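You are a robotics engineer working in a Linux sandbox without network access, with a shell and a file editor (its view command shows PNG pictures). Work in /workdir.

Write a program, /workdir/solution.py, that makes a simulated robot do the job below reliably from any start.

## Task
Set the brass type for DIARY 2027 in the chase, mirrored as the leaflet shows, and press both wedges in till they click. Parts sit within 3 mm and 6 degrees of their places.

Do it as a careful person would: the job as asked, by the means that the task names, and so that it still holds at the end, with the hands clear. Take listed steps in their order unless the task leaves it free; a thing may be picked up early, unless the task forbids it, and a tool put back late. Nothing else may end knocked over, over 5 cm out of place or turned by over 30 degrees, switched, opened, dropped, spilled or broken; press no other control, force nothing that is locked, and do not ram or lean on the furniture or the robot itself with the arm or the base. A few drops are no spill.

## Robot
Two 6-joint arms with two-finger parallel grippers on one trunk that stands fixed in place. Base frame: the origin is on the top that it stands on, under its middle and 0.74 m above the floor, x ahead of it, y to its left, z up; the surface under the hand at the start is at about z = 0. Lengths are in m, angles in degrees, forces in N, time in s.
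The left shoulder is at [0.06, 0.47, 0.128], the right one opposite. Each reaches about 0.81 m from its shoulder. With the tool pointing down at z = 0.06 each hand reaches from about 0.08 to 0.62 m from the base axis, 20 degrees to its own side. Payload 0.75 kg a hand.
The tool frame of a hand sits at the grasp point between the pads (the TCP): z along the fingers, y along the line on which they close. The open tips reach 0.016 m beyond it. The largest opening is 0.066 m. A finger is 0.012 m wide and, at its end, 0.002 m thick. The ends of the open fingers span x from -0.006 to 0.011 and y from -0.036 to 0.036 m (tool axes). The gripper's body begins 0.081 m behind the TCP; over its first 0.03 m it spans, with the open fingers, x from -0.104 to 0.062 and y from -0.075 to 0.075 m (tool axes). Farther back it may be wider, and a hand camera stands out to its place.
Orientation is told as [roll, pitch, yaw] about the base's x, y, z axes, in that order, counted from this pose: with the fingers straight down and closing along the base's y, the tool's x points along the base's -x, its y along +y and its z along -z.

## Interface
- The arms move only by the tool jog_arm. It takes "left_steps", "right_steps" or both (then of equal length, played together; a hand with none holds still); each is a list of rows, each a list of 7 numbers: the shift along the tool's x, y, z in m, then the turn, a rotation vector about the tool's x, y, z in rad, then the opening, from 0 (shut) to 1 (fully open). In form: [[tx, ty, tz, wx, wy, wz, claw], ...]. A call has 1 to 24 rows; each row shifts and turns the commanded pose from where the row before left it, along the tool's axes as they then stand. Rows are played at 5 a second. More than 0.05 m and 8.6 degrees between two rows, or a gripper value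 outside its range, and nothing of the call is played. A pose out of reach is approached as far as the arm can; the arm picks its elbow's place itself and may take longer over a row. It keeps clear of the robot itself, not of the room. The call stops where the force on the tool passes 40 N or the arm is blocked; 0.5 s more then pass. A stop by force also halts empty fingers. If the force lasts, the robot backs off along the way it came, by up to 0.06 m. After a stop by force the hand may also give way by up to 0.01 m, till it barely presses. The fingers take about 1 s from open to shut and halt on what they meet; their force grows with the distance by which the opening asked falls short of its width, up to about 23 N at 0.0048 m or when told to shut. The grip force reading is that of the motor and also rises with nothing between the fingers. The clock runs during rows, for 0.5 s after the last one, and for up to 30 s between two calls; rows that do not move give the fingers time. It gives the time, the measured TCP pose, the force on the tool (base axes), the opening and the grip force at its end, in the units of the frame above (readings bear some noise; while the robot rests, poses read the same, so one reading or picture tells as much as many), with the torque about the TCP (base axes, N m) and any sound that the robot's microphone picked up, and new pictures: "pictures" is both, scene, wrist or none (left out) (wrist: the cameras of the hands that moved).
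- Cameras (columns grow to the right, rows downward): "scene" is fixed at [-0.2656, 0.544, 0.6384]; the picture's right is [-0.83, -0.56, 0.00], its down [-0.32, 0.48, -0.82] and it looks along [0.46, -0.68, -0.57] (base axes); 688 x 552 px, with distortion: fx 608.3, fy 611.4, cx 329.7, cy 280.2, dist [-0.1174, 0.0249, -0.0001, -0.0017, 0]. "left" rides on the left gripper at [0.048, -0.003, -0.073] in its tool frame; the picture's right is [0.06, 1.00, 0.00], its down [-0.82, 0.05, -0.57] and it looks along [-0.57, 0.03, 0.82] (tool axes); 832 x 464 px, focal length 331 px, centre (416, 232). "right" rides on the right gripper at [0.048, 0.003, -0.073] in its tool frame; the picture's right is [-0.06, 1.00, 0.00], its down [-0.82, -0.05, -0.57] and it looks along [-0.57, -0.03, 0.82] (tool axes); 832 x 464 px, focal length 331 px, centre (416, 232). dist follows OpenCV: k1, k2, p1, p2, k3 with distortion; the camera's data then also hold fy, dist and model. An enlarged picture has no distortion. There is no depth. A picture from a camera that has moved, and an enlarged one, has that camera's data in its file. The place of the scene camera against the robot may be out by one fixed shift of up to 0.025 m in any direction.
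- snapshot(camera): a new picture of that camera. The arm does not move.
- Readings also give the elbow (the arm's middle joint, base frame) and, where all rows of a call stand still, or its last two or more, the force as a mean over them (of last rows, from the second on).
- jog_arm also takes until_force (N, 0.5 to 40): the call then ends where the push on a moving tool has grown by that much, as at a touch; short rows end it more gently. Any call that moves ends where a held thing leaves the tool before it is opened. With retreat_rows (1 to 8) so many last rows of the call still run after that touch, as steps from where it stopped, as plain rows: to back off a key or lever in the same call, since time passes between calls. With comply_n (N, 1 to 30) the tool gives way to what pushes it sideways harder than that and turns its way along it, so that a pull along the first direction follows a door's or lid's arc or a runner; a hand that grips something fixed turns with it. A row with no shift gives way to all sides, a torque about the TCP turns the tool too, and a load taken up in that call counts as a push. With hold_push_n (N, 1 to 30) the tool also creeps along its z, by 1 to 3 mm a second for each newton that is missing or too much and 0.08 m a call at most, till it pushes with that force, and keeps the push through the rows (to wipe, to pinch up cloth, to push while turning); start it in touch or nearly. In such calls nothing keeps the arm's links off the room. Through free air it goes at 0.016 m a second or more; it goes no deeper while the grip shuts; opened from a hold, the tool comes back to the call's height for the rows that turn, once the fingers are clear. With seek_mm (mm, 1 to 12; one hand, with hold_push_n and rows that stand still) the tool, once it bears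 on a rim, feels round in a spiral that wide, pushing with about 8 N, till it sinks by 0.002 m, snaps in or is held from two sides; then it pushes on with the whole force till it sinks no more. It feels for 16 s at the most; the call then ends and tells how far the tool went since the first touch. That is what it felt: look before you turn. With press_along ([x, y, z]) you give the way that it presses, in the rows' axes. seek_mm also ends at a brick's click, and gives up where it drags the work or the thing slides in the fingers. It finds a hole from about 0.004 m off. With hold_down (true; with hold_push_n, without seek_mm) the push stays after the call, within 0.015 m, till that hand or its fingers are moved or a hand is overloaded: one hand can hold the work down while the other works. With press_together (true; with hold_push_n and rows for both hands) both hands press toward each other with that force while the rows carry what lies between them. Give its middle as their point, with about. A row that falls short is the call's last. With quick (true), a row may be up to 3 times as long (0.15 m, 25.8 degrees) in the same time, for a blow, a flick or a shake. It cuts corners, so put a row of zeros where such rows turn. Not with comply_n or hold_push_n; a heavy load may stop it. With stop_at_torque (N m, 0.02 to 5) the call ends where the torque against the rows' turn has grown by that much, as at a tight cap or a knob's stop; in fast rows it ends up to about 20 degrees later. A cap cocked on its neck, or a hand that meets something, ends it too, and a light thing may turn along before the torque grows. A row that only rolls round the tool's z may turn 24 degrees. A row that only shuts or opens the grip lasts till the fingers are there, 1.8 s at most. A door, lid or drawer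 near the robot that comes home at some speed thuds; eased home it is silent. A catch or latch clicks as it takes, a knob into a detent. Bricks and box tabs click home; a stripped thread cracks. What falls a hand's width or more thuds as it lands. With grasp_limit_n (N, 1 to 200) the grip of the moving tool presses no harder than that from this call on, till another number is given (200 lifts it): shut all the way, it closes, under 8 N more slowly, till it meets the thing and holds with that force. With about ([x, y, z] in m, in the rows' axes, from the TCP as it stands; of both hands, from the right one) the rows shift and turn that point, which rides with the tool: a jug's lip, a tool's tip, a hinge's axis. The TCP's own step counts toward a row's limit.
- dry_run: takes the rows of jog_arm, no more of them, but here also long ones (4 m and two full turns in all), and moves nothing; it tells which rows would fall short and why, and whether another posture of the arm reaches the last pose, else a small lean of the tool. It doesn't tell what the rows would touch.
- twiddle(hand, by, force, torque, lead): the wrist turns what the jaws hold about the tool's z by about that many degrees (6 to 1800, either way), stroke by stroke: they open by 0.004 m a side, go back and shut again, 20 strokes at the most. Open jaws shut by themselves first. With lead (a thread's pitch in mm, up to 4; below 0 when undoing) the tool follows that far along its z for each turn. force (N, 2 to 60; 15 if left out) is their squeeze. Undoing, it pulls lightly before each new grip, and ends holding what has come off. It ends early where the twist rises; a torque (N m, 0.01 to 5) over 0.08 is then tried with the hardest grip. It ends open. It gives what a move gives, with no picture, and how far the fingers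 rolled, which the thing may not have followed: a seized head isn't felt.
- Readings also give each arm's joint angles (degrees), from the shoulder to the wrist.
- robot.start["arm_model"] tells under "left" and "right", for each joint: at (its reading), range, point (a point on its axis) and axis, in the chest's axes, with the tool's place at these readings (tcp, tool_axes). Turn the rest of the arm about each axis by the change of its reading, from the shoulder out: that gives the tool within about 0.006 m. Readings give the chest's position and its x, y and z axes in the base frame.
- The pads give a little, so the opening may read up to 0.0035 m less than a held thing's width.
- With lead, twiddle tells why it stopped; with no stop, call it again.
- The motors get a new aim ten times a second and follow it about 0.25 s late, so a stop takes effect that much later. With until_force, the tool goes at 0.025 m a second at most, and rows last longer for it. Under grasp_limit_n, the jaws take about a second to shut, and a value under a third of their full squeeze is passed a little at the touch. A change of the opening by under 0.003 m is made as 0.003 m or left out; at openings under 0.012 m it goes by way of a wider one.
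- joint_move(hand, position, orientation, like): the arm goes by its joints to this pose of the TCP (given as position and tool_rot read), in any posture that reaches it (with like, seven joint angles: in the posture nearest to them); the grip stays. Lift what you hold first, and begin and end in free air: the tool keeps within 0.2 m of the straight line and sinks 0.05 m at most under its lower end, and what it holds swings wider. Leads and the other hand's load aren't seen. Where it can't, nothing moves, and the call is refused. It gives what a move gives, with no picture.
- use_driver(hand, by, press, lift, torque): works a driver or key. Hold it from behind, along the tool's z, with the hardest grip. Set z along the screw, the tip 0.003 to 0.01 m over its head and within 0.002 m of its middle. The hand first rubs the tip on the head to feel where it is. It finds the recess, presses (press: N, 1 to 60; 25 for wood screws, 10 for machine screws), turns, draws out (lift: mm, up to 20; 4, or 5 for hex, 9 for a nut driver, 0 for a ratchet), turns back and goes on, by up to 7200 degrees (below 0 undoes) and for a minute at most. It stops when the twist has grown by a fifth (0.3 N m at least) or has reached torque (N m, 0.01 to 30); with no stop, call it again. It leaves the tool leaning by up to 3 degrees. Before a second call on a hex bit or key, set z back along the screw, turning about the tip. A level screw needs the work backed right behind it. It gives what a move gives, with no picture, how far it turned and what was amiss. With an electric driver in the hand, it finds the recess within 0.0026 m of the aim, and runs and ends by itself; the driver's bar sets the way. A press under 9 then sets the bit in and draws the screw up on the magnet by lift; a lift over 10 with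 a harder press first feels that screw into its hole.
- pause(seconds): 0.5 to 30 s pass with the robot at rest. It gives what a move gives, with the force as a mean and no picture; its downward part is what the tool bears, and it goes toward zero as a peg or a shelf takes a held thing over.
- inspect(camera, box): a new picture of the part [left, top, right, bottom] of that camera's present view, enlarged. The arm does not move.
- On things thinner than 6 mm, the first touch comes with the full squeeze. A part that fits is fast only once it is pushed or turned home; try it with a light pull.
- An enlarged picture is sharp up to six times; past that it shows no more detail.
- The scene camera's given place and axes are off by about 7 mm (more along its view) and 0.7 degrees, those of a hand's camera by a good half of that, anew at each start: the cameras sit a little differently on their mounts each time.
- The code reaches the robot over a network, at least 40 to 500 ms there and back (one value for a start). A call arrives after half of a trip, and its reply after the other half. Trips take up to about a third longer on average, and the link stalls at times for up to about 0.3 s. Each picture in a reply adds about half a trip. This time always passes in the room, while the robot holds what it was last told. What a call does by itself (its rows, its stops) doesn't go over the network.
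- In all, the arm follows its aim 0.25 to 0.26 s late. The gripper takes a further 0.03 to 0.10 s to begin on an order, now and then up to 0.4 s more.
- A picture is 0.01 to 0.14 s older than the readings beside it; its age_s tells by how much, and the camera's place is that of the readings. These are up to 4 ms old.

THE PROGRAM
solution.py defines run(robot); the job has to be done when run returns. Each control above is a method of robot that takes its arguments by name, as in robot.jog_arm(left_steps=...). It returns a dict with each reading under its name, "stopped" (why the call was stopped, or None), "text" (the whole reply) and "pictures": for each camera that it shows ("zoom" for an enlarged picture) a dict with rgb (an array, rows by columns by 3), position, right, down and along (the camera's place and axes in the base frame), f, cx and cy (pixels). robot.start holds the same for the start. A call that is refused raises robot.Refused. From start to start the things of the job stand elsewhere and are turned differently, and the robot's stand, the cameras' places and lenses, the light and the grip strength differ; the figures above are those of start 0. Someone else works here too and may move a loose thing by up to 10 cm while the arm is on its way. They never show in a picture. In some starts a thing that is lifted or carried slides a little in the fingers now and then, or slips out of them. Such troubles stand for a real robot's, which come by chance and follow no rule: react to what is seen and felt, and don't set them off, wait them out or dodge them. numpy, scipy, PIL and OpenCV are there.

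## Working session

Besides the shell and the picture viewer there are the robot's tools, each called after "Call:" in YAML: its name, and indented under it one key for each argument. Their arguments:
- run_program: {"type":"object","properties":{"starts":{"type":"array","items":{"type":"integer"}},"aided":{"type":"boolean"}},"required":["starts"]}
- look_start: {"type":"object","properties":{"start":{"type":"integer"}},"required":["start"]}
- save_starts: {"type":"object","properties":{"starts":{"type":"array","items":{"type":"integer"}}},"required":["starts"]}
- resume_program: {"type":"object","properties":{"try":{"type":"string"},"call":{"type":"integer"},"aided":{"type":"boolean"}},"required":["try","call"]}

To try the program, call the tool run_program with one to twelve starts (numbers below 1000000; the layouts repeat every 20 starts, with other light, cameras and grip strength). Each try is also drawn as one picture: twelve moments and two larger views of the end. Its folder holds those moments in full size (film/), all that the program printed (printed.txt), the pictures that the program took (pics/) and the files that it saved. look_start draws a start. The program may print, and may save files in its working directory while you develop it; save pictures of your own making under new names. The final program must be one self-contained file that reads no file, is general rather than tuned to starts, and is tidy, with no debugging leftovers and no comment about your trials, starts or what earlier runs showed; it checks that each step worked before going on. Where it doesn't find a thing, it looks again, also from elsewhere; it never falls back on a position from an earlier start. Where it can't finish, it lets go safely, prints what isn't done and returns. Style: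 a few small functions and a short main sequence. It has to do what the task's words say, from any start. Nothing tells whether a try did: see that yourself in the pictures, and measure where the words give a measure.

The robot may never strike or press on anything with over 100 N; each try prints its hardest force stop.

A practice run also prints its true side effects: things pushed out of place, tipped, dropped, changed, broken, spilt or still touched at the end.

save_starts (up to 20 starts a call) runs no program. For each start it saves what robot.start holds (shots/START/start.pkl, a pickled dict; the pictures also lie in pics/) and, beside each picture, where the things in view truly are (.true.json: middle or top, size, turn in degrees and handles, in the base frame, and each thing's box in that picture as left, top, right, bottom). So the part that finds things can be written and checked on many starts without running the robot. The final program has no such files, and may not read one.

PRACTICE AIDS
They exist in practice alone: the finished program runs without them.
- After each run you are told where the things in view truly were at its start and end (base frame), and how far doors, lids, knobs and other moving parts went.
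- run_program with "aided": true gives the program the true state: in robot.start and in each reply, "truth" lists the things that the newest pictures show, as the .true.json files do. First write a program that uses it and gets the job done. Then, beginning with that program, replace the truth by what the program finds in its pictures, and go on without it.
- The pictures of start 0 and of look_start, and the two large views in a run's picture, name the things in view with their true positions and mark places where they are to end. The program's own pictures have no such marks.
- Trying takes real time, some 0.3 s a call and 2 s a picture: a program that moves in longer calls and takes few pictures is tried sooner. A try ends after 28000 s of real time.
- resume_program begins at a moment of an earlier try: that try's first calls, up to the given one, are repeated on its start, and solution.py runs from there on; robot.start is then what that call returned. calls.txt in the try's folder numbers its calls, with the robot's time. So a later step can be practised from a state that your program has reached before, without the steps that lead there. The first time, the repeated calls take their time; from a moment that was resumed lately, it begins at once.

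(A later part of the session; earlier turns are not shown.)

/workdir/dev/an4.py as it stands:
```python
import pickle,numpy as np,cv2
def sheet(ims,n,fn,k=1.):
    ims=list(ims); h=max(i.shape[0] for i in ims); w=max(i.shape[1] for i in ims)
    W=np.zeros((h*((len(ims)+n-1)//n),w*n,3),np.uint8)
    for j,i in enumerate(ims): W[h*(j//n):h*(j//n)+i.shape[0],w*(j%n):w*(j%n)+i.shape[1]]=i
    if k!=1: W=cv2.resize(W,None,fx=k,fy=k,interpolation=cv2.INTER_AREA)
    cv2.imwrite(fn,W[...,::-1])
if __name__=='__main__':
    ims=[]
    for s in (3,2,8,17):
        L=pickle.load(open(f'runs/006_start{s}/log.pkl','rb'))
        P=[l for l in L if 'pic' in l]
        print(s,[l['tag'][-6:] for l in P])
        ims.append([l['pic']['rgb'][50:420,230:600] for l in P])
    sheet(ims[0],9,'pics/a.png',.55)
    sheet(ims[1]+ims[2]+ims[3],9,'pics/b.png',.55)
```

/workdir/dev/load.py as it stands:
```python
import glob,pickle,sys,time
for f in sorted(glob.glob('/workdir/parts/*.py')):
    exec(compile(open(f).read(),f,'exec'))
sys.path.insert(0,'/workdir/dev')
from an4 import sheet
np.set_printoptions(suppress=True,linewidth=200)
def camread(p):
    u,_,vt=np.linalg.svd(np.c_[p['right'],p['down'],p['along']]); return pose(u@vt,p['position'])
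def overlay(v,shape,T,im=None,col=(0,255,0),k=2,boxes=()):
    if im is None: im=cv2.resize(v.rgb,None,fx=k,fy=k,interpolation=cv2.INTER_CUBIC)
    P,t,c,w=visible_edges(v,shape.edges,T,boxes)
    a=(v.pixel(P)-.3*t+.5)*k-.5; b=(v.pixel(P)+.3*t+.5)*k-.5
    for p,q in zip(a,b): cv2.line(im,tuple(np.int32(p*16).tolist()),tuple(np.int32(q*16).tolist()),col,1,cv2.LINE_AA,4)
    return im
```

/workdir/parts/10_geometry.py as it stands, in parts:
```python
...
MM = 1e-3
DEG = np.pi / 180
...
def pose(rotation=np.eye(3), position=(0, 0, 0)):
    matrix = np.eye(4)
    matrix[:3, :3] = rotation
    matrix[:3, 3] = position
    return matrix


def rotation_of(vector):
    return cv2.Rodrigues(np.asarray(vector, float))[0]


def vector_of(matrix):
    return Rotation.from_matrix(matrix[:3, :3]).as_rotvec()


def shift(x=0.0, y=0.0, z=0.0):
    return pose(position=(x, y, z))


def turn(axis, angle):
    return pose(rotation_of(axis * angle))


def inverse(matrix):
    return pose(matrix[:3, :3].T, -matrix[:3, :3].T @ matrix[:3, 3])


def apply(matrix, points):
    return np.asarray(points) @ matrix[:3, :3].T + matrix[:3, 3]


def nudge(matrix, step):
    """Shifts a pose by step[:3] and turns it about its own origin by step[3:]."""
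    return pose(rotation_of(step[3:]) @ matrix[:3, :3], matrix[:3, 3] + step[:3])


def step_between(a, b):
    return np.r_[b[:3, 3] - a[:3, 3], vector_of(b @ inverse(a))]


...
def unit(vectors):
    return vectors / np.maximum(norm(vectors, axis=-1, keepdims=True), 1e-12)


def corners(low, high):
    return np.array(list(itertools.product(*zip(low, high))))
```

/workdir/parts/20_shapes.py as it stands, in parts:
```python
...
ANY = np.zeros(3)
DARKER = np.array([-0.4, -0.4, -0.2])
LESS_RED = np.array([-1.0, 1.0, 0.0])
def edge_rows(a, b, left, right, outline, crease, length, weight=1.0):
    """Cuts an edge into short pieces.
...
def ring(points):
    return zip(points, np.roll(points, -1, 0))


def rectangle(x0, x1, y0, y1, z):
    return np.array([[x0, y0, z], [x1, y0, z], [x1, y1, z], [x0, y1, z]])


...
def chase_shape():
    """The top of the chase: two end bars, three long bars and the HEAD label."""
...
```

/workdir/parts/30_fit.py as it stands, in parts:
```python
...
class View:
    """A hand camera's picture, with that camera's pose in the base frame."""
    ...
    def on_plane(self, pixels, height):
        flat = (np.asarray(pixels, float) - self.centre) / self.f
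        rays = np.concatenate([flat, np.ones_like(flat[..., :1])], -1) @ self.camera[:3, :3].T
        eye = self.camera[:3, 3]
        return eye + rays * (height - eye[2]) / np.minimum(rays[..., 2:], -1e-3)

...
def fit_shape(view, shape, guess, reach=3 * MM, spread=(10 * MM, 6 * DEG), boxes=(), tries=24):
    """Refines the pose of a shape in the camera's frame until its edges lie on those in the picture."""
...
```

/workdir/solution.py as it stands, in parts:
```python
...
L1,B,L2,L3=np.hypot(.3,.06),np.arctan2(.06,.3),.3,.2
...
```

```bash
cd /workdir && cat > dev/an11.py <<'EOF'
exec(open('/workdir/dev/load.py').read())
G={s:[l for l in pickle.load(open(f'runs/006_start{s}/log.pkl','rb')) if 'pic' in l] for s in (3,2,8,17)}
I=pickle.load(open('dev/glyphims.pkl','rb'))
out={};ims=[]
for n,im in I.items():
    im=cv2.resize(im,None,fx=2,fy=2,interpolation=cv2.INTER_CUBIC)
    g=cv2.GaussianBlur(im.astype(np.float32),(0,0),2)
    gold=(g[...,1]-g[...,2]>50)&(g[...,1]>.72*g[...,0])
    nn,lab,st,ce=cv2.connectedComponentsWithStats(cv2.morphologyEx(gold.astype(np.uint8),cv2.MORPH_OPEN,np.ones((9,9))))
    k=1+np.argmax(st[1:,4]); core=cv2.erode((lab==k).astype(np.uint8),np.ones((15,15))).astype(np.float32)
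    lvl=cv2.GaussianBlur(g[...,1]*core,(0,0),60)/(cv2.GaussianBlur(core,(0,0),60)+1e-6)
    m=((g[...,1]>.66*lvl)&(cv2.dilate((lab==k).astype(np.uint8),np.ones((21,21)))>0)).astype(np.uint8)
    cs,_=cv2.findContours(m,cv2.RETR_LIST,cv2.CHAIN_APPROX_NONE)
    cs=sorted([c for c in cs if cv2.contourArea(c)>2000],key=cv2.contourArea,reverse=True)
    R=[]
    for j,c in enumerate(cs):
        c=c[:,0].astype(float); a=cv2.approxPolyDP(c.astype(np.float32),4.5,True)[:,0]
        idx=[int(np.argmin(norm(c-p,axis=1))) for p in a]; lines=[]
        for i0,i1 in zip(idx,np.roll(idx,-1)):
            seg=np.roll(c,-i0,0)[:(i1-i0)%len(c)+1]; t=min(7,len(seg)//4); seg=seg[t:len(seg)-t]
            mu=seg.mean(0); d=np.linalg.svd(seg-mu)[2][0]; lines.append((mu,d))
        P=[]
        for i,p in enumerate(a):
            A=np.eye(2)*.01; b=p*.01
            for mu,d in (lines[i-1],lines[i]):
                N=np.eye(2)-np.outer(d,d); A=A+N; b=b+N@mu
            P.append(np.linalg.solve(A,b))
        R.append(np.array(P)*[1,-1])
    # square it up by the long straight strokes
    d=np.concatenate([np.roll(r,-1,0)-r for r in R]); ang=(np.arctan2(d[:,1],d[:,0])+np.pi/4)%(np.pi/2)-np.pi/4; w=norm(d,axis=1)**2*(abs(ang)<2.5*DEG)
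    th=(ang*w).sum()/max(w.sum(),1) if n not in '06' else 0
    R=[r@rotation_of(Z*th)[:2,:2] for r in R]
    lo,hi=R[0].min(0),R[0].max(0); sc=18.5/(hi[1]-lo[1]); R=[(r-(lo+hi)/2)*sc for r in R]
    for j,r in enumerate(R):
        area=np.cross(r,np.roll(r,-1,0)).sum()
        if (area>0)!=(j==0): R[j]=r[::-1]
    out[n]=R; print(n,round(th/DEG,2),[len(r) for r in R],round((hi-lo)[0]*sc,2))
    c=np.zeros((400,400,3),np.uint8); cv2.fillPoly(c,[np.int32((r*[1,-1]*20+200)*16) for r in R],(255,210,90),cv2.LINE_AA,4); ims.append(c)
pickle.dump(out,open('dev/glyphs.pkl','wb')); sheet(ims,6,'pics/a.png',.6)
EOF
python dev/an11.py 2>&1 | grep -v Deprec
```

```text
  area=np.cross(r,np.roll(r,-1,0)).sum()
D 0.05 [23, 13] 18.02
I 0.04 [12] 8.05
A -0.11 [18, 5] 18.02
Y 0.0 [27] 17.02
E 0.02 [31] 16.02
0 0.0 [29, 18] 14.54
2 0.03 [31] 14.55
7 -0.01 [10] 14.52
6 0.0 [40, 16] 14.49
R 0.02 [34, 11] 18.0
P 0.08 [24, 12] 15.0
```

View /workdir/pics/a.png

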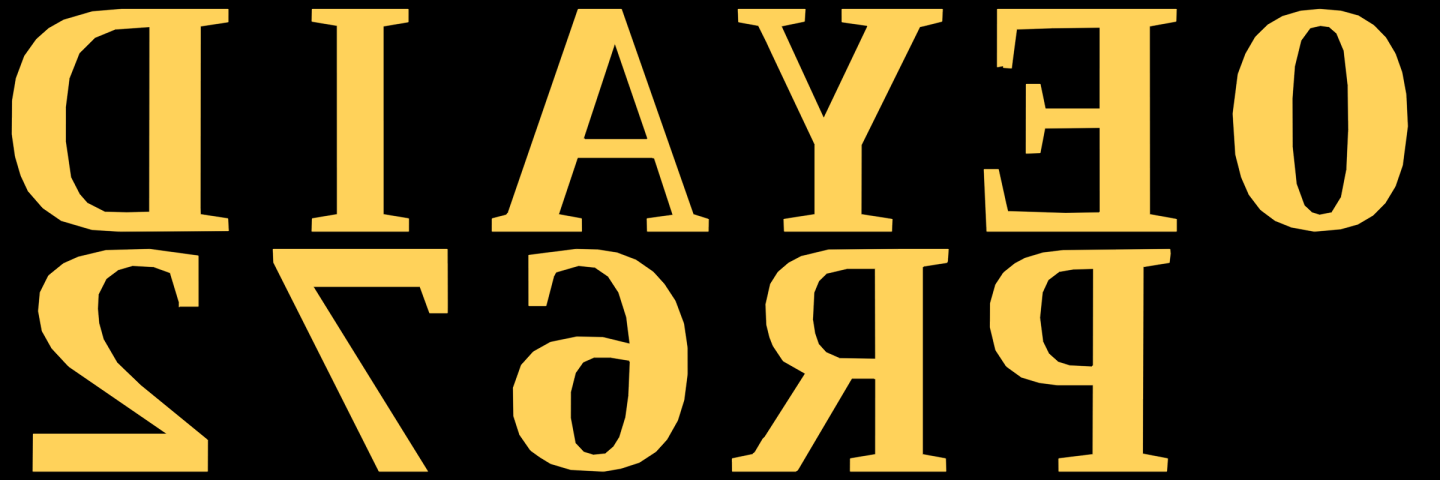

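```bash
cd /workdir && cat > dev/mkglyphs.py <<'EOF'
import pickle,numpy as np,textwrap,cv2
G=pickle.load(open('dev/glyphs.pkl','rb'))
out=['','','# ---------------------------------------------------------------- the type faces','',
'# Outlines of the mirrored faces in tenths of a millimetre; a slash begins a counter.','FACES = {']
for n in 'DIARY207EP6':
    rs=[]
    for r in G[n]:
        keep=np.linalg.norm(r-np.roll(r,1,0),axis=1)>.55
        rs.append(' '.join(f'{x:d},{y:d}' for x,y in np.rint(r[keep]*10*.9975).astype(int)))
    L=textwrap.wrap(' / '.join(rs),106,break_on_hyphens=False)
    for i,l in enumerate(L):
        out.append((f'    "{n}": ' if i==0 else ' '*9)+'"'+l+(' "' if i<len(L)-1 else '",'))
out.append('}')
open('parts/15_faces.py','w').write('\n'.join(out)+'\n')
EOF
python dev/mkglyphs.py; wc parts/15_faces.py; sed -n 7,14p parts/15_faces.py
cat >> parts/20_shapes.py <<'EOF'


def solid_edges(points, outline, crease, length, weight=1.0):
    """The edges of the convex body that has these corners."""
    hull = ConvexHull(points)
    normals = hull.equations[:, :3]
    rows = []
    for face, others in enumerate(hull.neighbors):
        for k, other in enumerate(others):
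            if other > face and normals[face] @ normals[other] < 0.999:
                a, b = points[np.delete(hull.simplices[face], k)]
                if np.cross(normals[face], b - a) @ (points[hull.simplices[face, k]] - a) < 0:
                    a, b = b, a
                rows += edge_rows(a, b, normals[face], normals[other], outline, crease, length, weight)
    return rows


def type_shape(name):
    rings = [np.array([point.split(",") for point in text.split()], float) / 10 for text in FACES[name].split("/")]
    half = np.array([round(np.ptp(rings[0][:, 0]) * 2) / 4 + 1.5, 12.5, 11.5]) * MM
    face, shoulder = 11.5 * MM, 10 * MM
    rows = []
    for a, b in itertools.chain(*[ring(points * MM) for points in rings]):
        wall = unit(np.cross(np.r_[b - a, 0], Z))
        rows += edge_rows(np.r_[a, face], np.r_[b, face], Z, wall, DARKER, DARKER, 3 * MM)
        rows += edge_rows(np.r_[b, shoulder], np.r_[a, shoulder], wall, wall, DARKER, DARKER, 3 * MM, 0.3)
    x, y = half[:2] - 0.1 * MM
    body = np.r_[rectangle(-x, x, -y, y, shoulder - 0.2 * MM), rectangle(-x, x, -y, y, -10.7 * MM)]
    rows += solid_edges(body, ANY, ANY, 4 * MM, 0.6)
    turns = [0, np.pi] if name in "I0" else [0]
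    return SimpleNamespace(edges=np.array(rows), faint=0.03, slack=0.1 * MM, half=half, rings=rings,
                           twins=[turn(Z, angle) for angle in turns])


def quad_shape():
    half = np.array([12, 12.5, 10]) * MM
    rows = solid_edges(corners(0.1 * MM - half, half - 0.1 * MM), ANY, ANY, 4 * MM)
    return SimpleNamespace(edges=np.array(rows), faint=0.008, slack=0.2 * MM, half=half,
                           twins=[np.eye(4)] + [turn(axis, np.pi) for axis in (X, Y, Z)])


def wedge_shape(taper=7, thin=3.2, narrow=11.5):
    body = np.r_[rectangle(-7, 7, -12.5, 12.5, 13), rectangle(-7, 7, -12.5, 12.5, taper - 13),
                 rectangle(-thin, thin, -narrow, narrow, -13)] * MM
    edges = np.array(solid_edges(body, LESS_RED, ANY, 2.5 * MM))
    return SimpleNamespace(edges=edges, faint=0.03, slack=0.12 * MM, half=np.array([7, 12.5, 13]) * MM,
                           twins=[np.eye(4), turn(Z, np.pi)])


def finger_shape(opening):
    """The outline of both fingertips as a hand's camera sees it, about the middle of the tips."""
    outline = np.array([[-14.1, 2.5, -25], [-5.1, 0, 0], [5.1, 0, 0], [5.1, 1.5, 0], [8.9, 10.5, -20]]) * MM
    rows = []
    for side in (1, -1):
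        points = (outline + [0, opening / 2 - 0.15 * MM, 0]) * [1, side, 1]
        for a, b, weight in zip(points, points[1:], (0.5, 2, 2, 0.2)):
            rows += edge_rows(a, b, X - Z, X - Z, side * DARKER, side * DARKER, 2 * MM, weight)
    return SimpleNamespace(edges=np.array(rows), faint=0.05, slack=0.1 * MM)
EOF
cat > dev/an12.py <<'EOF'
exec(open('/workdir/dev/load.py').read())
from scipy.optimize import minimize
G={s:[l for l in pickle.load(open(f'runs/006_start{s}/log.pkl','rb')) if 'pic' in l] for s in (3,2,8,17)}
W=wedge_shape(); D=[]; ims=[]
for s in G:
  for i,l in enumerate(G[s]):
    if 'wedge' not in l['tag']: continue
    v=View(l['pic'],camread(l['pic'])); r=v.smooth
    m=(r[...,0]>2*r[...,1])&(r[...,0]>60); nn,lab,st,ce=cv2.connectedComponentsWithStats(m.astype(np.uint8))
    if nn<2 or st[1:,4].max()<15000: continue
    k=1+st[1:,4].argmax(); c=v.on_plane(ce[k],.007); fits=[]
    for yaw in range(0,360,30):
        T=inverse(v.camera)@shift(*c)@turn(Z,yaw*DEG)@turn(Y,90*DEG)
        F=fit_shape(v,W,T,4*MM,spread=(6*MM,6*DEG)); F=fit_shape(v,W,F.pose,1.5*MM); fits.append(F)
    fits.sort(key=lambda F:-F.score); F=fits[0]
    other=[f.score for f in fits if f.pose[:3,2]@F.pose[:3,2]<.8][0]
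    Tw=v.camera@F.pose; print(s,i,round(F.score,2),round(other,2),np.round(Tw[:3,3]*1e3),round(np.degrees(np.arctan2(Tw[1,2],Tw[0,2]))),l['thing']['yaw'],round(np.degrees(np.arccos(abs(Tw[2,0]))),1))
    D.append([v,F.pose]); ims.append(overlay(v,W,F.pose,k=1)[32:432,216:616])
sheet(ims[:12],4,'pics/a.png')
def cost(p):
    S=wedge_shape(*p); return -np.mean([fit_shape(v,S,T,.8*MM,tries=1).score for v,T in D])
r=minimize(cost,[7,3.2,11.5],method='Nelder-Mead',options=dict(initial_simplex=np.array([7,3.2,11.5])+np.r_[[[0,0,0]],np.diag([1,.6,.5])],maxfev=50)); print(r.x,r.fun)
EOF
time python dev/an12.py
```

```text
  34  389 2794 parts/15_faces.py
    "D": "90,92 1,92 -23,90 -47,83 -59,76 -70,67 -80,53 -86,35 -90,16 -90,-11 -87,-30 -83,-46 -76,-59 -64,-73 "
         "-49,-83 -24,-91 -1,-92 90,-92 89,-82 67,-78 66,-72 67,78 90,82 / 25,78 24,-76 5,-77 -13,-76 -27,-69 "
         "-34,-61 -41,-47 -46,-17 -46,11 -42,35 -34,56 -21,69 -4,76",
    "I": "-40,92 -40,82 -19,79 -19,-78 -40,-82 -40,-92 40,-92 40,-82 19,-78 19,78 40,82 40,92",
    "A": "-18,92 -77,-77 -90,-82 -90,-92 -16,-92 -16,-82 -35,-78 -19,-31 43,-31 60,-79 39,-82 39,-92 90,-92 90,-82 "
         "77,-78 18,92 / 12,64 39,-15 -12,-16",
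    "R": "90,92 48,92 -10,92 -33,86 -43,81 -52,73 -58,63 -62,47 -61,29 -59,19 -56,12 -47,0 -29,-11 -62,-63 -71,-76 "
         "-90,-82 -90,-92 -37,-92 10,-15 28,-15 29,-78 8,-82 8,-92 88,-92 87,-82 68,-78 68,77 89,81 / -11,72 6,77 "
3 12 0.55 0.42 [451. 306.   5.] -169 10.0 2.1
3 13 0.42 0.3 [449. 301.   6.] -168 10.0 0.6
3 14 0.39 0.12 [448. 308.   6.] -168 10.0 1.1
2 3 0.31 0.27 [417.  76.  15.] -51 -145.0 0.9
2 4 0.43 0.27 [416.  75.  15.] 38 -145.0 3.5
2 5 0.37 0.29 [418.  74.  15.] 39 -145.0 2.6
2 6 0.43 0.33 [361. 105.  13.] 171 -13.0 2.6
2 7 0.41 0.23 [362. 101.  15.] 171 -13.0 2.7
2 8 0.36 0.26 [360.  99.  14.] 170 -13.0 3.7
8 6 0.49 0.38 [156. 227.  -1.] 138 -40.0 0.5
8 7 0.36 0.29 [163. 226.   1.] 138 -40.0 1.0
8 8 0.38 0.27 [155. 228.   2.] 139 -40.0 1.6
8 9 0.5 0.37 [304. 147.  -1.] 34 -145.0 1.4
8 10 0.43 0.29 [302. 147.   1.] 35 -145.0 0.9
8 11 0.45 0.31 [302. 147.   1.] 34 -145.0 1.0
17 6 0.49 0.29 [100. -17.  14.] -97 83.0 3.0
17 7 0.47 0.38 [386. -42.   7.] 138 -42.0 1.5
17 8 0.35 0.22 [386. -51.   9.] 138 -42.0 2.4
17 9 0.43 0.26 [393. -46.   9.] 138 -42.0 2.8
[ 6.81628777  3.42443566 11.66467855] -0.44478347172494664
real	0m15.424s
user	0m14.676s
sys	0m0.475s
```

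View /workdir/pics/a.png

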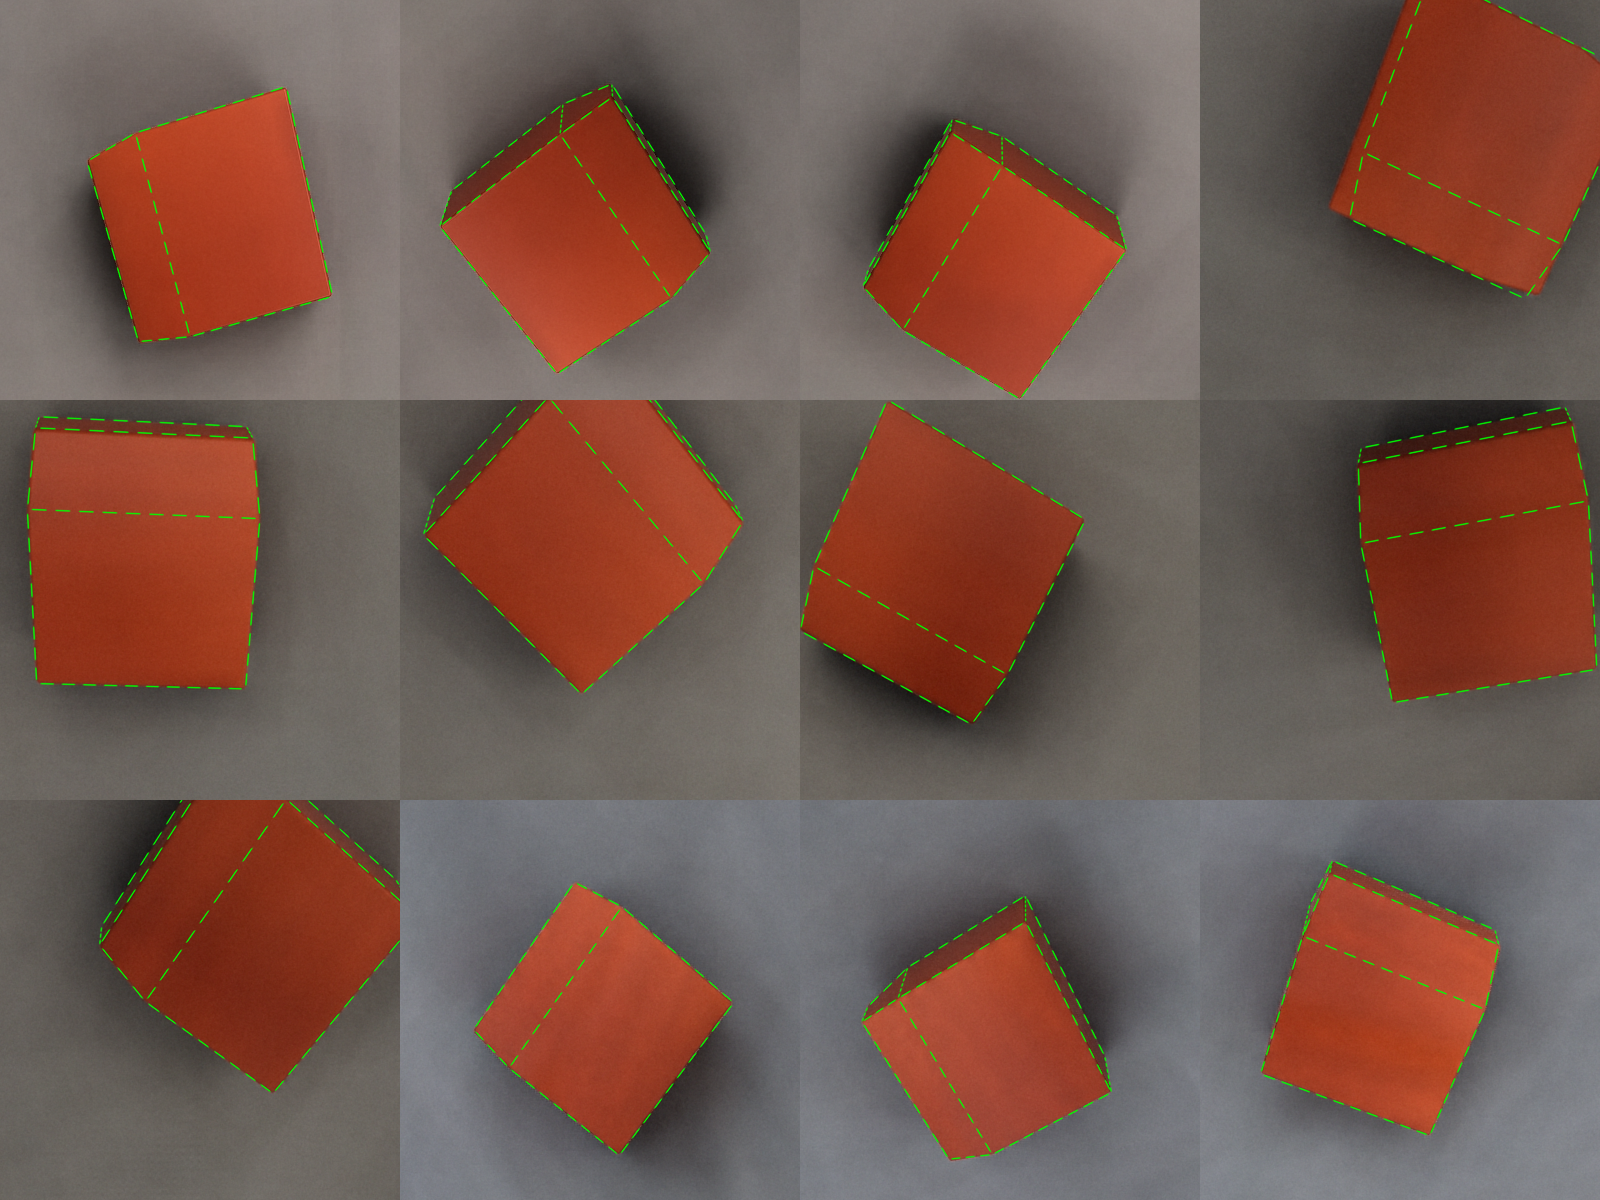

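```bash
cd /workdir && python - <<'EOF'
s=open('parts/20_shapes.py').read()
s=s.replace('''def wedge_shape(taper=7, thin=3.2, narrow=11.5):
    body = np.r_[rectangle(-7, 7, -12.5, 12.5, 13), rectangle(-7, 7, -12.5, 12.5, taper - 13),
                 rectangle(-thin, thin, -narrow, narrow, -13)] * MM
    edges = np.array(solid_edges(body, LESS_RED, ANY, 2.5 * MM))
    return SimpleNamespace(edges=edges, faint=0.03,''','''def wedge_shape():
    body = np.r_[rectangle(-7, 7, -12.5, 12.5, 13), rectangle(-7, 7, -12.5, 12.5, -6),
                 rectangle(-3.5, 3.5, -11.65, 11.65, -13)] * MM
    edges = np.array(solid_edges(body, LESS_RED, ANY, 2.5 * MM))
    return SimpleNamespace(edges=edges, faint=0.02,''')
s+='''

SHAPES = {name: type_shape(name) for name in FACES}
SHAPES.update(quad=quad_shape(), wedge=wedge_shape(), chase=chase_shape())
'''
open('parts/20_shapes.py','w').write(s)
s=open('parts/10_geometry.py').read()
s=s.replace('''    return pose(matrix[:3, :3].T, -matrix[:3, :3].T @ matrix[:3, 3])''','''    return np.linalg.inv(matrix)''')
open('parts/10_geometry.py','w').write(s)
EOF
cat > parts/40_kinematics.py <<'EOF'


# ---------------------------------------------------------------- kinematics

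UPPER_ARM, KINK, FOREARM, WRIST = np.hypot(0.3, 0.06), np.arctan2(0.06, 0.3), 0.3, 0.1997
JOINT_LOW = np.radians([-150, -95, 20, -110, 14, -168])
JOINT_HIGH = np.radians([150, 66, 168, 110, 121, 168])
DOWN = np.diag([-1.0, 1.0, -1.0])
FULL_OPENING = 66 * MM


def spin(axis, angles):
    """Rotation matrices about one of the three axes, for an array of angles."""
    i, j = (axis + 1) % 3, (axis + 2) % 3
    matrices = np.zeros(np.shape(angles) + (3, 3))
    matrices[..., axis, axis] = 1
    matrices[..., i, i] = matrices[..., j, j] = np.cos(angles)
    matrices[..., j, i] = np.sin(angles)
    matrices[..., i, j] = -np.sin(angles)
    return matrices


def forward(joints, shoulder):
    """Gives the tool's pose and the elbow's position."""
    q = np.moveaxis(joints, -1, 0)
    elbow = shoulder + (spin(2, q[0]) @ spin(1, q[1] + KINK))[..., 2] * UPPER_ARM
    forearm = spin(2, q[0]) @ spin(1, q[1] + q[2])
    tool = np.zeros(np.shape(q[0]) + (4, 4))
    tool[..., :3, :3] = forearm @ spin(2, q[3]) @ spin(1, q[4]) @ spin(2, q[5])
    tool[..., :3, 3] = elbow + forearm[..., 2] * FOREARM + tool[..., :3, 2] * WRIST
    tool[..., 3, 3] = 1
    return tool, elbow


def backward(tool, shoulder):
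    """Gives the joints for a tool pose; out of reach, the elbow comes out straight."""
    x, y, z = np.moveaxis(tool[..., :3, 3] - WRIST * tool[..., :3, 2] - shoulder, -1, 0)
    bend = np.arccos(np.clip((x * x + y * y + z * z - UPPER_ARM ** 2 - FOREARM ** 2) / (2 * UPPER_ARM * FOREARM), -1, 1))
    lean = np.arctan2(np.hypot(x, y), z) - np.arctan2(FOREARM * np.sin(bend), UPPER_ARM + FOREARM * np.cos(bend))
    waist = np.arctan2(y, x)
    m = np.swapaxes(spin(2, waist) @ spin(1, lean + bend), -1, -2) @ tool[..., :3, :3]
    return np.stack([waist, lean - KINK, bend + KINK, np.arctan2(m[..., 1, 2], m[..., 0, 2]),
                     np.arccos(np.clip(m[..., 2, 2], -1, 1)), np.arctan2(m[..., 2, 1], -m[..., 2, 0])], -1)


def leeway(joints):
    """The angle that is left to the nearest joint limit."""
    return np.minimum(joints - JOINT_LOW, JOINT_HIGH - joints).min(-1)


def eased(count):
    return (1 - np.cos(np.linspace(0, np.pi, count + 1)[1:])) / 2
EOF
cat > parts/50_arm.py <<'EOF'


# ---------------------------------------------------------------- the arms

class Trouble(Exception):
    """A step did not go as planned."""


class Arm:
    """One arm. Its poses are those of the grip: the middle between the ends of the two fingers."""

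    def __init__(self, robot, name):
        self.robot, self.name, self.side = robot, name, 1 if name == "left" else -1
        self.shoulder = np.array([0.06, 0.47 * self.side, 0.128])
        self.offsets, self.tip = np.zeros(6), shift(3 * MM, 0, 16 * MM)
        self.lag = np.radians([[0.2, 2.0, 0.8, 0.3, 0.3, 0.3], [-0.2, 0.3, -0.25, -0.3, -0.3, -0.3]])
        self.opening, self.held, self.synced = FULL_OPENING, None, False
        self.read(robot.start)
        self.command = self.joints.copy()
        picture = robot.start["pictures"][name]
        axes = np.c_[picture["right"], picture["down"], picture["along"]]
        self.mount = inverse(self.grip()) @ pose(Rotation.from_matrix(axes).as_matrix(), picture["position"])
        self.focal, self.frame = picture["f"], np.array(picture["rgb"].shape[1::-1])

    def read(self, reply):
        self.reply = reply
        axes = Rotation.from_euler("xyz", reply[self.name + "_tool_rot"], degrees=True).as_matrix() @ DOWN
        self.joints = backward(pose(axes, reply[self.name + "_position"]), self.shoulder)
        self.width = reply[self.name + "_grip_width"]
        self.force = np.array(reply.get(self.name + "_mean force", reply[self.name + "_force"]))

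    def grip(self, joints=None):
        return forward((self.joints if joints is None else joints) + self.offsets, self.shoulder)[0] @ self.tip

    def solve(self, grip):
        return backward(grip @ inverse(self.tip), self.shoulder) - self.offsets

    def sync(self):
        """Makes the commanded pose known again by a joint move to a pose just above the present one."""
        joints = np.clip(self.joints - [0, 2 * DEG, 0, 0, 0, 0], JOINT_LOW, JOINT_HIGH)
        tool = forward(joints, self.shoulder)[0]
        like = np.insert(np.degrees(joints) * [-self.side, 1, 1, -self.side, 1, -self.side], 2, 0)
        angles = Rotation.from_matrix(tool[:3, :3] @ DOWN).as_euler("xyz", degrees=True)
        self.read(self.robot.joint_move(hand=self.name, position=tool[:3, 3].tolist(), orientation=angles.tolist(),
                                        like=like.tolist()))
        self.command, self.synced = joints, not self.reply["stopped"]

    def play(self, commands, still=1):
        """Sends commanded joint angles as rows of tool steps."""
        rows = []
        for aim in commands:
            count = int((np.abs(aim - self.command) / np.radians([3, 3, 3.5, 6, 6, 8])).max()) + 1
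            while True:
                tools = forward(np.linspace(self.command, aim, count + 1), self.shoulder)[0]
                steps = np.array([np.r_[step[:3, 3], vector_of(step)] for step in inverse(tools[:-1]) @ tools[1:]])
                if norm(steps[:, :3], axis=1).max() < 0.048 and norm(steps[:, 3:], axis=1).max() < 8.4 * DEG:
                    break
                count += 1
            rows += steps.tolist()
            self.command = aim
        rows = [row + [self.opening / FULL_OPENING] for row in rows + [[0.0] * 6] * still]
        for part in np.array_split(rows, (len(rows) + 23) // 24):
            self.read(self.robot.jog_arm(**{self.name + "_steps": part.tolist()}))
            if self.reply["stopped"]:
                self.command, self.synced = self.joints - self.lag[1], False
                raise Trouble(f"the {self.name} arm was stopped: {self.reply['stopped']}")

    def follow(self, path, still=1):
        """Moves through joint angles, leading each joint by the lag that it shows in that direction."""
        commands, command, last, sense = [], self.command, self.joints, np.full(6, -1)
        for joints in path:
            moves = np.abs(joints - last) > 0.025 * DEG
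            sense = np.where(moves, joints > last, sense)
            command = np.where(moves, joints - self.lag[sense, range(6)], command)
            last = np.where(moves, joints, last)
            commands.append(command)
        self.play(commands, still)
        for joint in np.flatnonzero(sense >= 0):
            self.lag[sense[joint], joint] = self.joints[joint] - self.command[joint]

    def sweep(self, goal, pace=1.0):
        """Goes straight through joint space, starting and ending gently."""
        gap = goal - self.joints
        rows = max((np.abs(gap) / np.radians([2, 2, 2.3, 4, 4, 5])).max() / pace, 1)
        self.follow(self.joints + eased(int(np.ceil(rows)))[:, None] * gap)

    def slide(self, goal, stride=12 * MM):
        """Moves the grip along a straight line."""
        start = self.grip()
        step = step_between(start, goal)
        count = int(np.ceil(max(norm(step[:3]) / stride, norm(step[3:]) / (3 * DEG), 1)))
        self.follow(self.solve(np.array([nudge(start, step * part) for part in eased(count)])))

    def open(self, opening):
        self.opening = opening
        self.play([], still=4)

    def look(self, zoom=1, middle=(416, 116)):
        if zoom == 1:
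            picture = self.robot.snapshot(camera=self.name)["pictures"][self.name]
        else:
            size = np.rint(self.frame / zoom)
            low = np.rint(np.clip(np.array(middle) - size / 2, 0, self.frame - size))
            picture = self.robot.inspect(camera=self.name, box=np.r_[low, low + size].astype(int).tolist())
            picture = picture["pictures"]["zoom"]
        view = View(picture, self.grip() @ self.mount)
        view.arm, view.joints, view.width = self, self.joints, self.width
        return view
EOF
cat > dev/build.py <<'EOF'
import glob,sys
src=''.join(open(f).read() for f in sorted(glob.glob('/workdir/parts/*.py')))
for extra in sys.argv[1:]: src+='\n\n'+open(extra).read()
open('/workdir/solution.py','w').write(src)
compile(src,'solution.py','exec'); print(len(src.splitlines()),'lines')
EOF
cat > dev/p_survey.py <<'EOF'
import pickle
def aim(arm,target,distance,rot,row=88):
    sight=unit(np.array([0,(row-232)/arm.focal,1]))*distance
    return pose(rot,np.array(target)-rot@apply(arm.mount,sight))
def run(robot):
    LOG=[]
    arms=[Arm(robot,n) for n in ('left','right')]
    def rec(tag,v): LOG.append(dict(tag=tag,h=v.arm.name,pic=dict(rgb=cv2.imencode('.png',v.rgb)[1],f=v.f,cx=v.centre[0]+.5,cy=v.centre[1]+.5),joints=v.joints,width=v.width,mount=v.arm.mount,truth=v.arm.reply.get('truth'),lag=v.arm.lag.copy()))
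    def park(a): a.sweep(a.solve(pose(DOWN,[.3,.52*a.side,.25])))
    for a in arms: a.sync()
    for a in arms: a.sweep(a.solve(pose(DOWN,a.grip()[:3,3]*[1,1,0]+[0,0,.27]))); park(a)
    C=[t for t in robot.start['truth'] if t['name']=='type chase'][0]['centre']
    rng=np.random.default_rng(1)
    for a in arms:
        for xt,xc in ((.53,.35),(.38,.30),(.23,.24),(.08,.18)):
            t=np.array([xt,.27*a.side,0]); d=np.hypot(xt-xc,.38); ang=np.arctan2(xt-xc,.38)
            T=aim(a,t,d,rotation_of(Y*(11.5*DEG-ang))@DOWN); q=a.solve(T)
            a.sweep(q); print(a.name,np.round(q/DEG),np.round((a.joints-q)/DEG,2),np.round(T[:3,3],3))
            for col in (290,542): rec('survey',a.look(3,(col,88)))
            if xt in(.53,.08): rec('wide',a.look())
        cand=[]
        for k in range(1500):
            R=rotation_of(Z*rng.uniform(-np.pi,np.pi))@rotation_of(X*rng.uniform(-25,25)*DEG)@rotation_of(Y*rng.uniform(-15,35)*DEG)@DOWN
            T=aim(a,C,rng.uniform(.22,.32),R); q=a.solve(T); B=apply(T,corners([-.107,-.075,-.14],[.06,.075,-.097]))
            if leeway(q)>4*DEG and B[:,0].min()>.08 and (B[:,0]-.5*B[:,2]).max()<.43 and T[2,3]>.1: cand.append(q)
        cand=np.array(cand); ch=[cand[0]]; w=np.array([1,2,2,1.5,1.5,.6])
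        while len(ch)<7: ch.append(cand[np.argmax(np.min([norm((cand-c)*w,axis=1) for c in ch],0))])
        ch.sort(key=lambda q:q[5])
        for i,q in enumerate(ch):
            a.sweep(q); rec('calib',a.look(2))
        park(a)
    print(arms[0].reply['time_s'],arms[1].reply['time_s'])
    pickle.dump(LOG,open('log.pkl','wb'))
EOF
python dev/build.py dev/p_survey.py
```

```text
523 lines
```

Call:
run_program:
  starts: [10]
  aided: true

```text
start 10: the program ran to its end; ended at 165 s after 80 calls; force stops 0; side effects: none; picture: runs/007_start10/film.png
truly, at the start (base frame, m): type chase middle [0.21, -0.035, 0.01], turned -90.0 degrees; type letter d middle [0.036, 0.12, 0.012], turned 40.0 degrees; type letter i middle [0.397, 0.099, 0.012], turned -44.0 degrees; type letter a middle [0.242, 0.163, 0.02], turned 13.0 degrees; type letter r middle [0.418, 0.21, 0.012], turned 13.0 degrees; type letter y middle [0.088, 0.066, 0.012], turned -120.0 degrees; type figure two middle [0.271, -0.214, 0.02], turned -100.0 degrees; type figure nought middle [0.313, -0.13, 0.012], turned 115.0 degrees; type figure two middle [0.051, -0.197, 0.012], turned 128.0 degrees; type figure seven middle [0.072, -0.075, 0.012], turned 9.0 degrees; blank quad middle [0.317, -0.459, 0.01], turned 49.0 degrees; locking wedge middle [0.357, -0.014, 0.007], turned -63.0 degrees; locking wedge middle [0.082, -0.021, 0.007], turned -94.0 degrees; type letter e middle [0.298, 0.198, 0.02], turned -87.0 degrees; letter galley middle [0.269, 0.224, 0.007], turned -88.0 degrees; type figure six middle [0.244, -0.261, 0.02], turned -76.0 degrees
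truly, at the end (base frame, m): type chase middle [0.21, -0.035, 0.01], turned -90.0 degrees; type letter d middle [0.036, 0.12, 0.012], turned 40.0 degrees; type letter i middle [0.397, 0.099, 0.012], turned -44.0 degrees; type letter a middle [0.242, 0.163, 0.02], turned 13.0 degrees; type letter r middle [0.418, 0.21, 0.012], turned 13.0 degrees; type letter y middle [0.088, 0.066, 0.012], turned -120.0 degrees; type figure two middle [0.271, -0.214, 0.02], turned -100.0 degrees; type figure nought middle [0.313, -0.13, 0.012], turned 115.0 degrees; type figure two middle [0.051, -0.197, 0.012], turned 128.0 degrees; type figure seven middle [0.072, -0.075, 0.012], turned 9.0 degrees; blank quad middle [0.317, -0.459, 0.01], turned 49.0 degrees; locking wedge middle [0.357, -0.014, 0.007], turned -63.0 degrees; locking wedge middle [0.082, -0.021, 0.007], turned -94.0 degrees; figure galley middle [0.297, -0.313, 0.007], turned -76.0 degrees; type letter p middle [0.229, 0.304, 0.02], turned -85.0 degrees; type figure six middle [0.244, -0.261, 0.02], turned -76.0 degrees
left [-34.   4.  68.   8.  96. -32.] [-0.16 -0.28  0.25  0.17  0.07 -0.23] [0.414 0.267 0.305]
left [-35.   0.  74.   0. 105. -35.] [-0.07  0.56  0.2   0.03 -0.63 -0.07] [0.345 0.268 0.292]
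left [-38.  -5.  84.  -9. 112. -41.] [-0.02  0.03 -0.32  0.15  0.02  0.19] [0.263 0.268 0.284]
left [-43. -11.  94. -20. 116. -49.] [ 0.45 -0.07 -0.11 -0.15  0.12  0.28] [0.18  0.268 0.281]
right [33.  4. 68. -8. 96. 32.] [ 0.08  0.14 -0.17  0.16 -0.02  0.18] [ 0.414 -0.268  0.304]
right [ 35.   0.  75.  -0. 105.  35.] [-0.01  0.76 -0.05  0.04 -0.14  0.  ] [ 0.345 -0.269  0.291]
right [ 38.  -6.  84.   9. 112.  41.] [-0.01 -0.17 -0.02  0.1   0.1   0.16] [ 0.263 -0.269  0.283]
right [ 43. -11.  94.  19. 116.  48.] [ 0.03 -0.23 -0.06 -0.24 -0.1   0.01] [ 0.18  -0.269  0.281]
94.5 165.2
```

```bash
cd /workdir && cat >> dev/load.py <<'EOF'
def loadlog(fn):
    L=pickle.load(open(fn,'rb'))
    for l in L:
        if 'pic' in l and l['pic']['rgb'].ndim<3: l['pic']['rgb']=cv2.imdecode(l['pic']['rgb'],1)
    return L
EOF
cat > dev/v.py <<'EOF'
exec(open('/workdir/dev/load.py').read())
L=loadlog(sys.argv[1]+'/log.pkl')
sheet([l['pic']['rgb'] for l in L if 'pic' in l and l['tag'] in sys.argv[2].split(',')],int(sys.argv[3]),'pics/'+(sys.argv[5] if len(sys.argv)>5 else 'a')+'.png',float(sys.argv[4]))
EOF
python dev/v.py runs/007_start10 survey,wide 4 .5;python dev/v.py runs/007_start10 calib 4 .45 b
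```

```text
(no output)
```

View /workdir/pics/a.png

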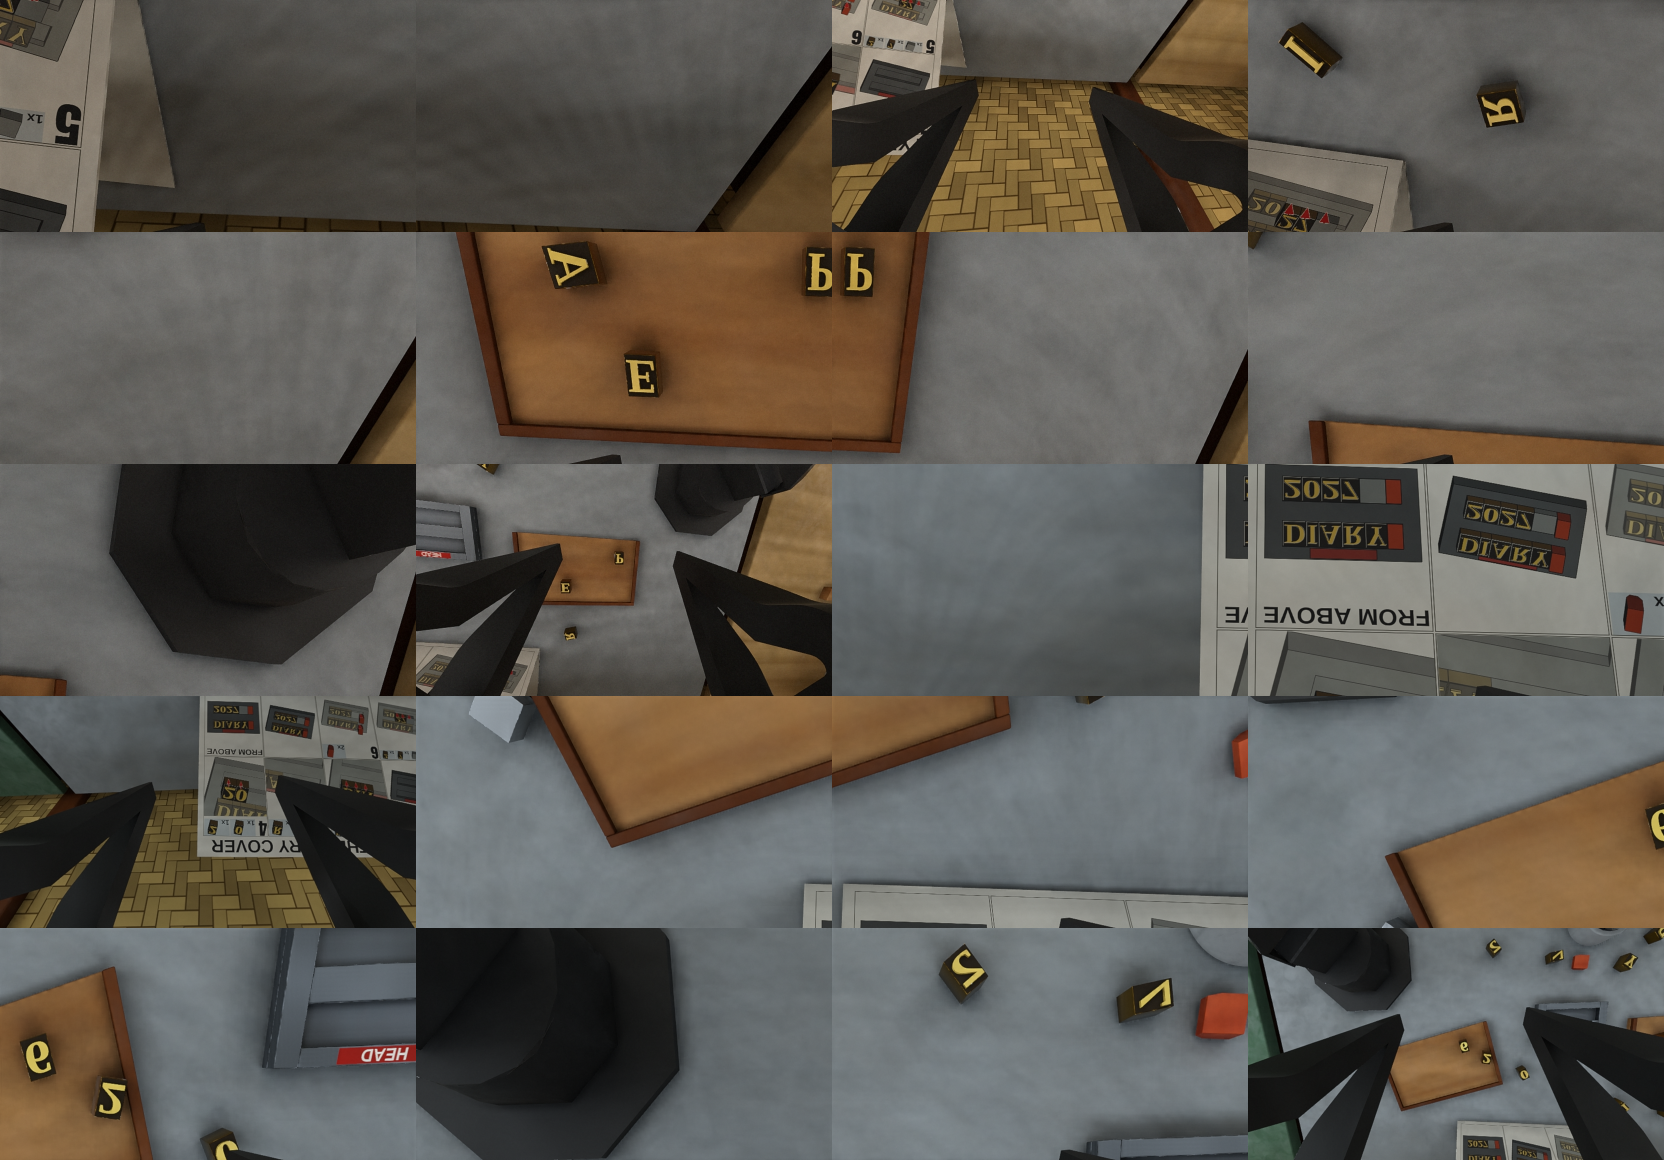

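View /workdir/pics/b.png

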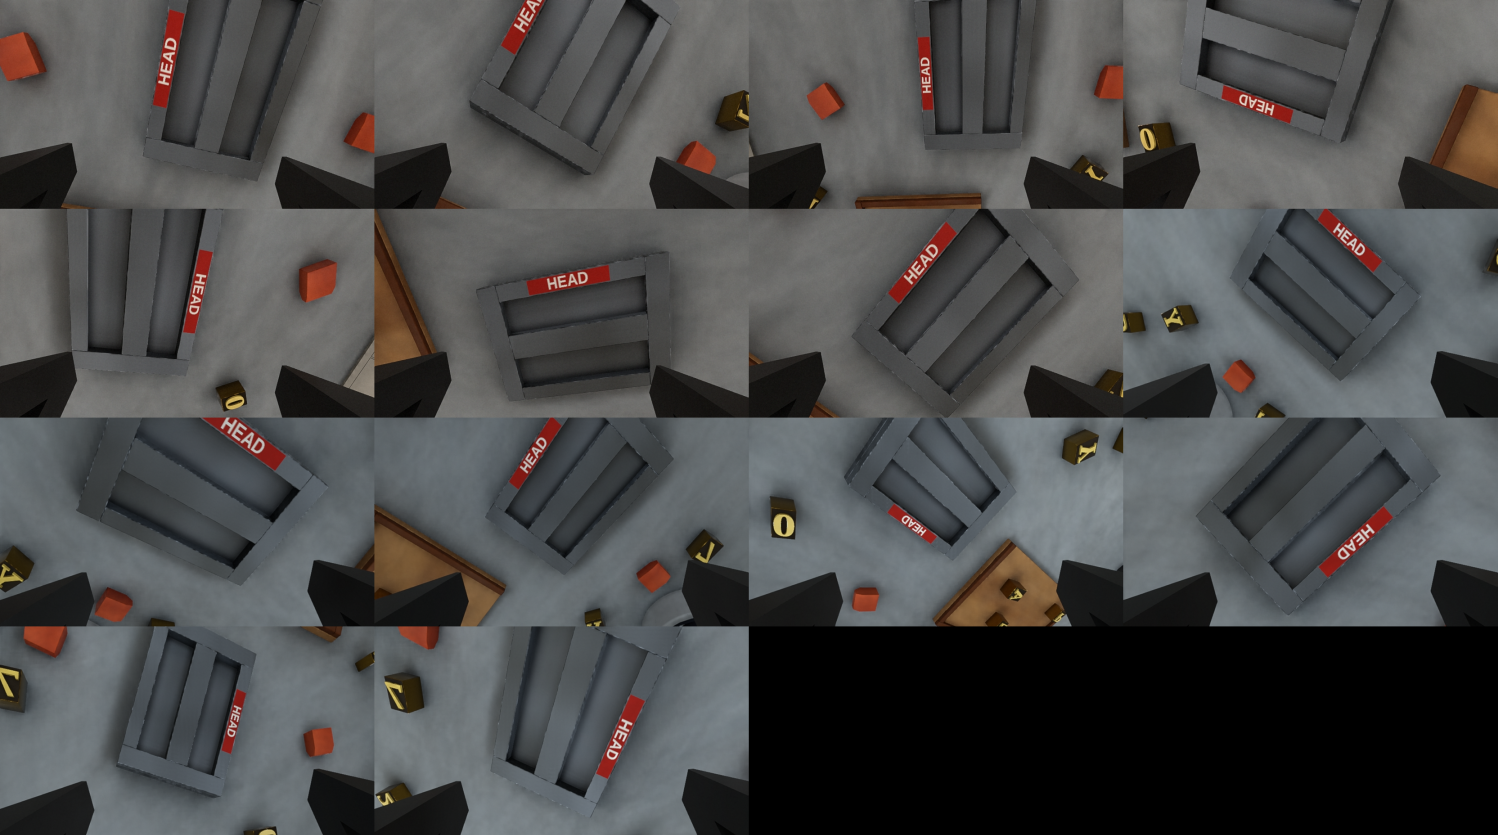

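```bash
cd /workdir && cat > dev/an13.py <<'EOF'
exec(open('/workdir/dev/load.py').read())
ims=[]
for s in (0,2,3,4,5,7,9,13,17,19,10,16):
    p=pickle.load(open(f'shots/{s}/start.pkl','rb'))['pictures']['scene']; im=p['rgb'].copy()
    C=camread(p); P=np.array([[0,0,z] for z in np.arange(0,.7,.1)]+[[.045*np.cos(a),.045*np.sin(a),0] for a in np.arange(0,6.2,.4)])
    Q=apply(inverse(C),P); Q=Q[Q[:,2]>.05]
    uv=cv2.projectPoints(Q,np.zeros(3),np.zeros(3),np.array([[p['f'],0,p['cx']],[0,p.get('fy',p['f']),p['cy']],[0,0,1]]),np.array(p.get('dist',[0]*5),float))[0][:,0]
    for u in uv:
        if np.abs(u).max()<2000: cv2.circle(im,(int(u[0]),int(u[1])),3,(0,255,0),-1)
    ims.append(im)
sheet(ims,4,'pics/a.png',.6)
EOF
python dev/an13.py
```

```text
(no output)
```

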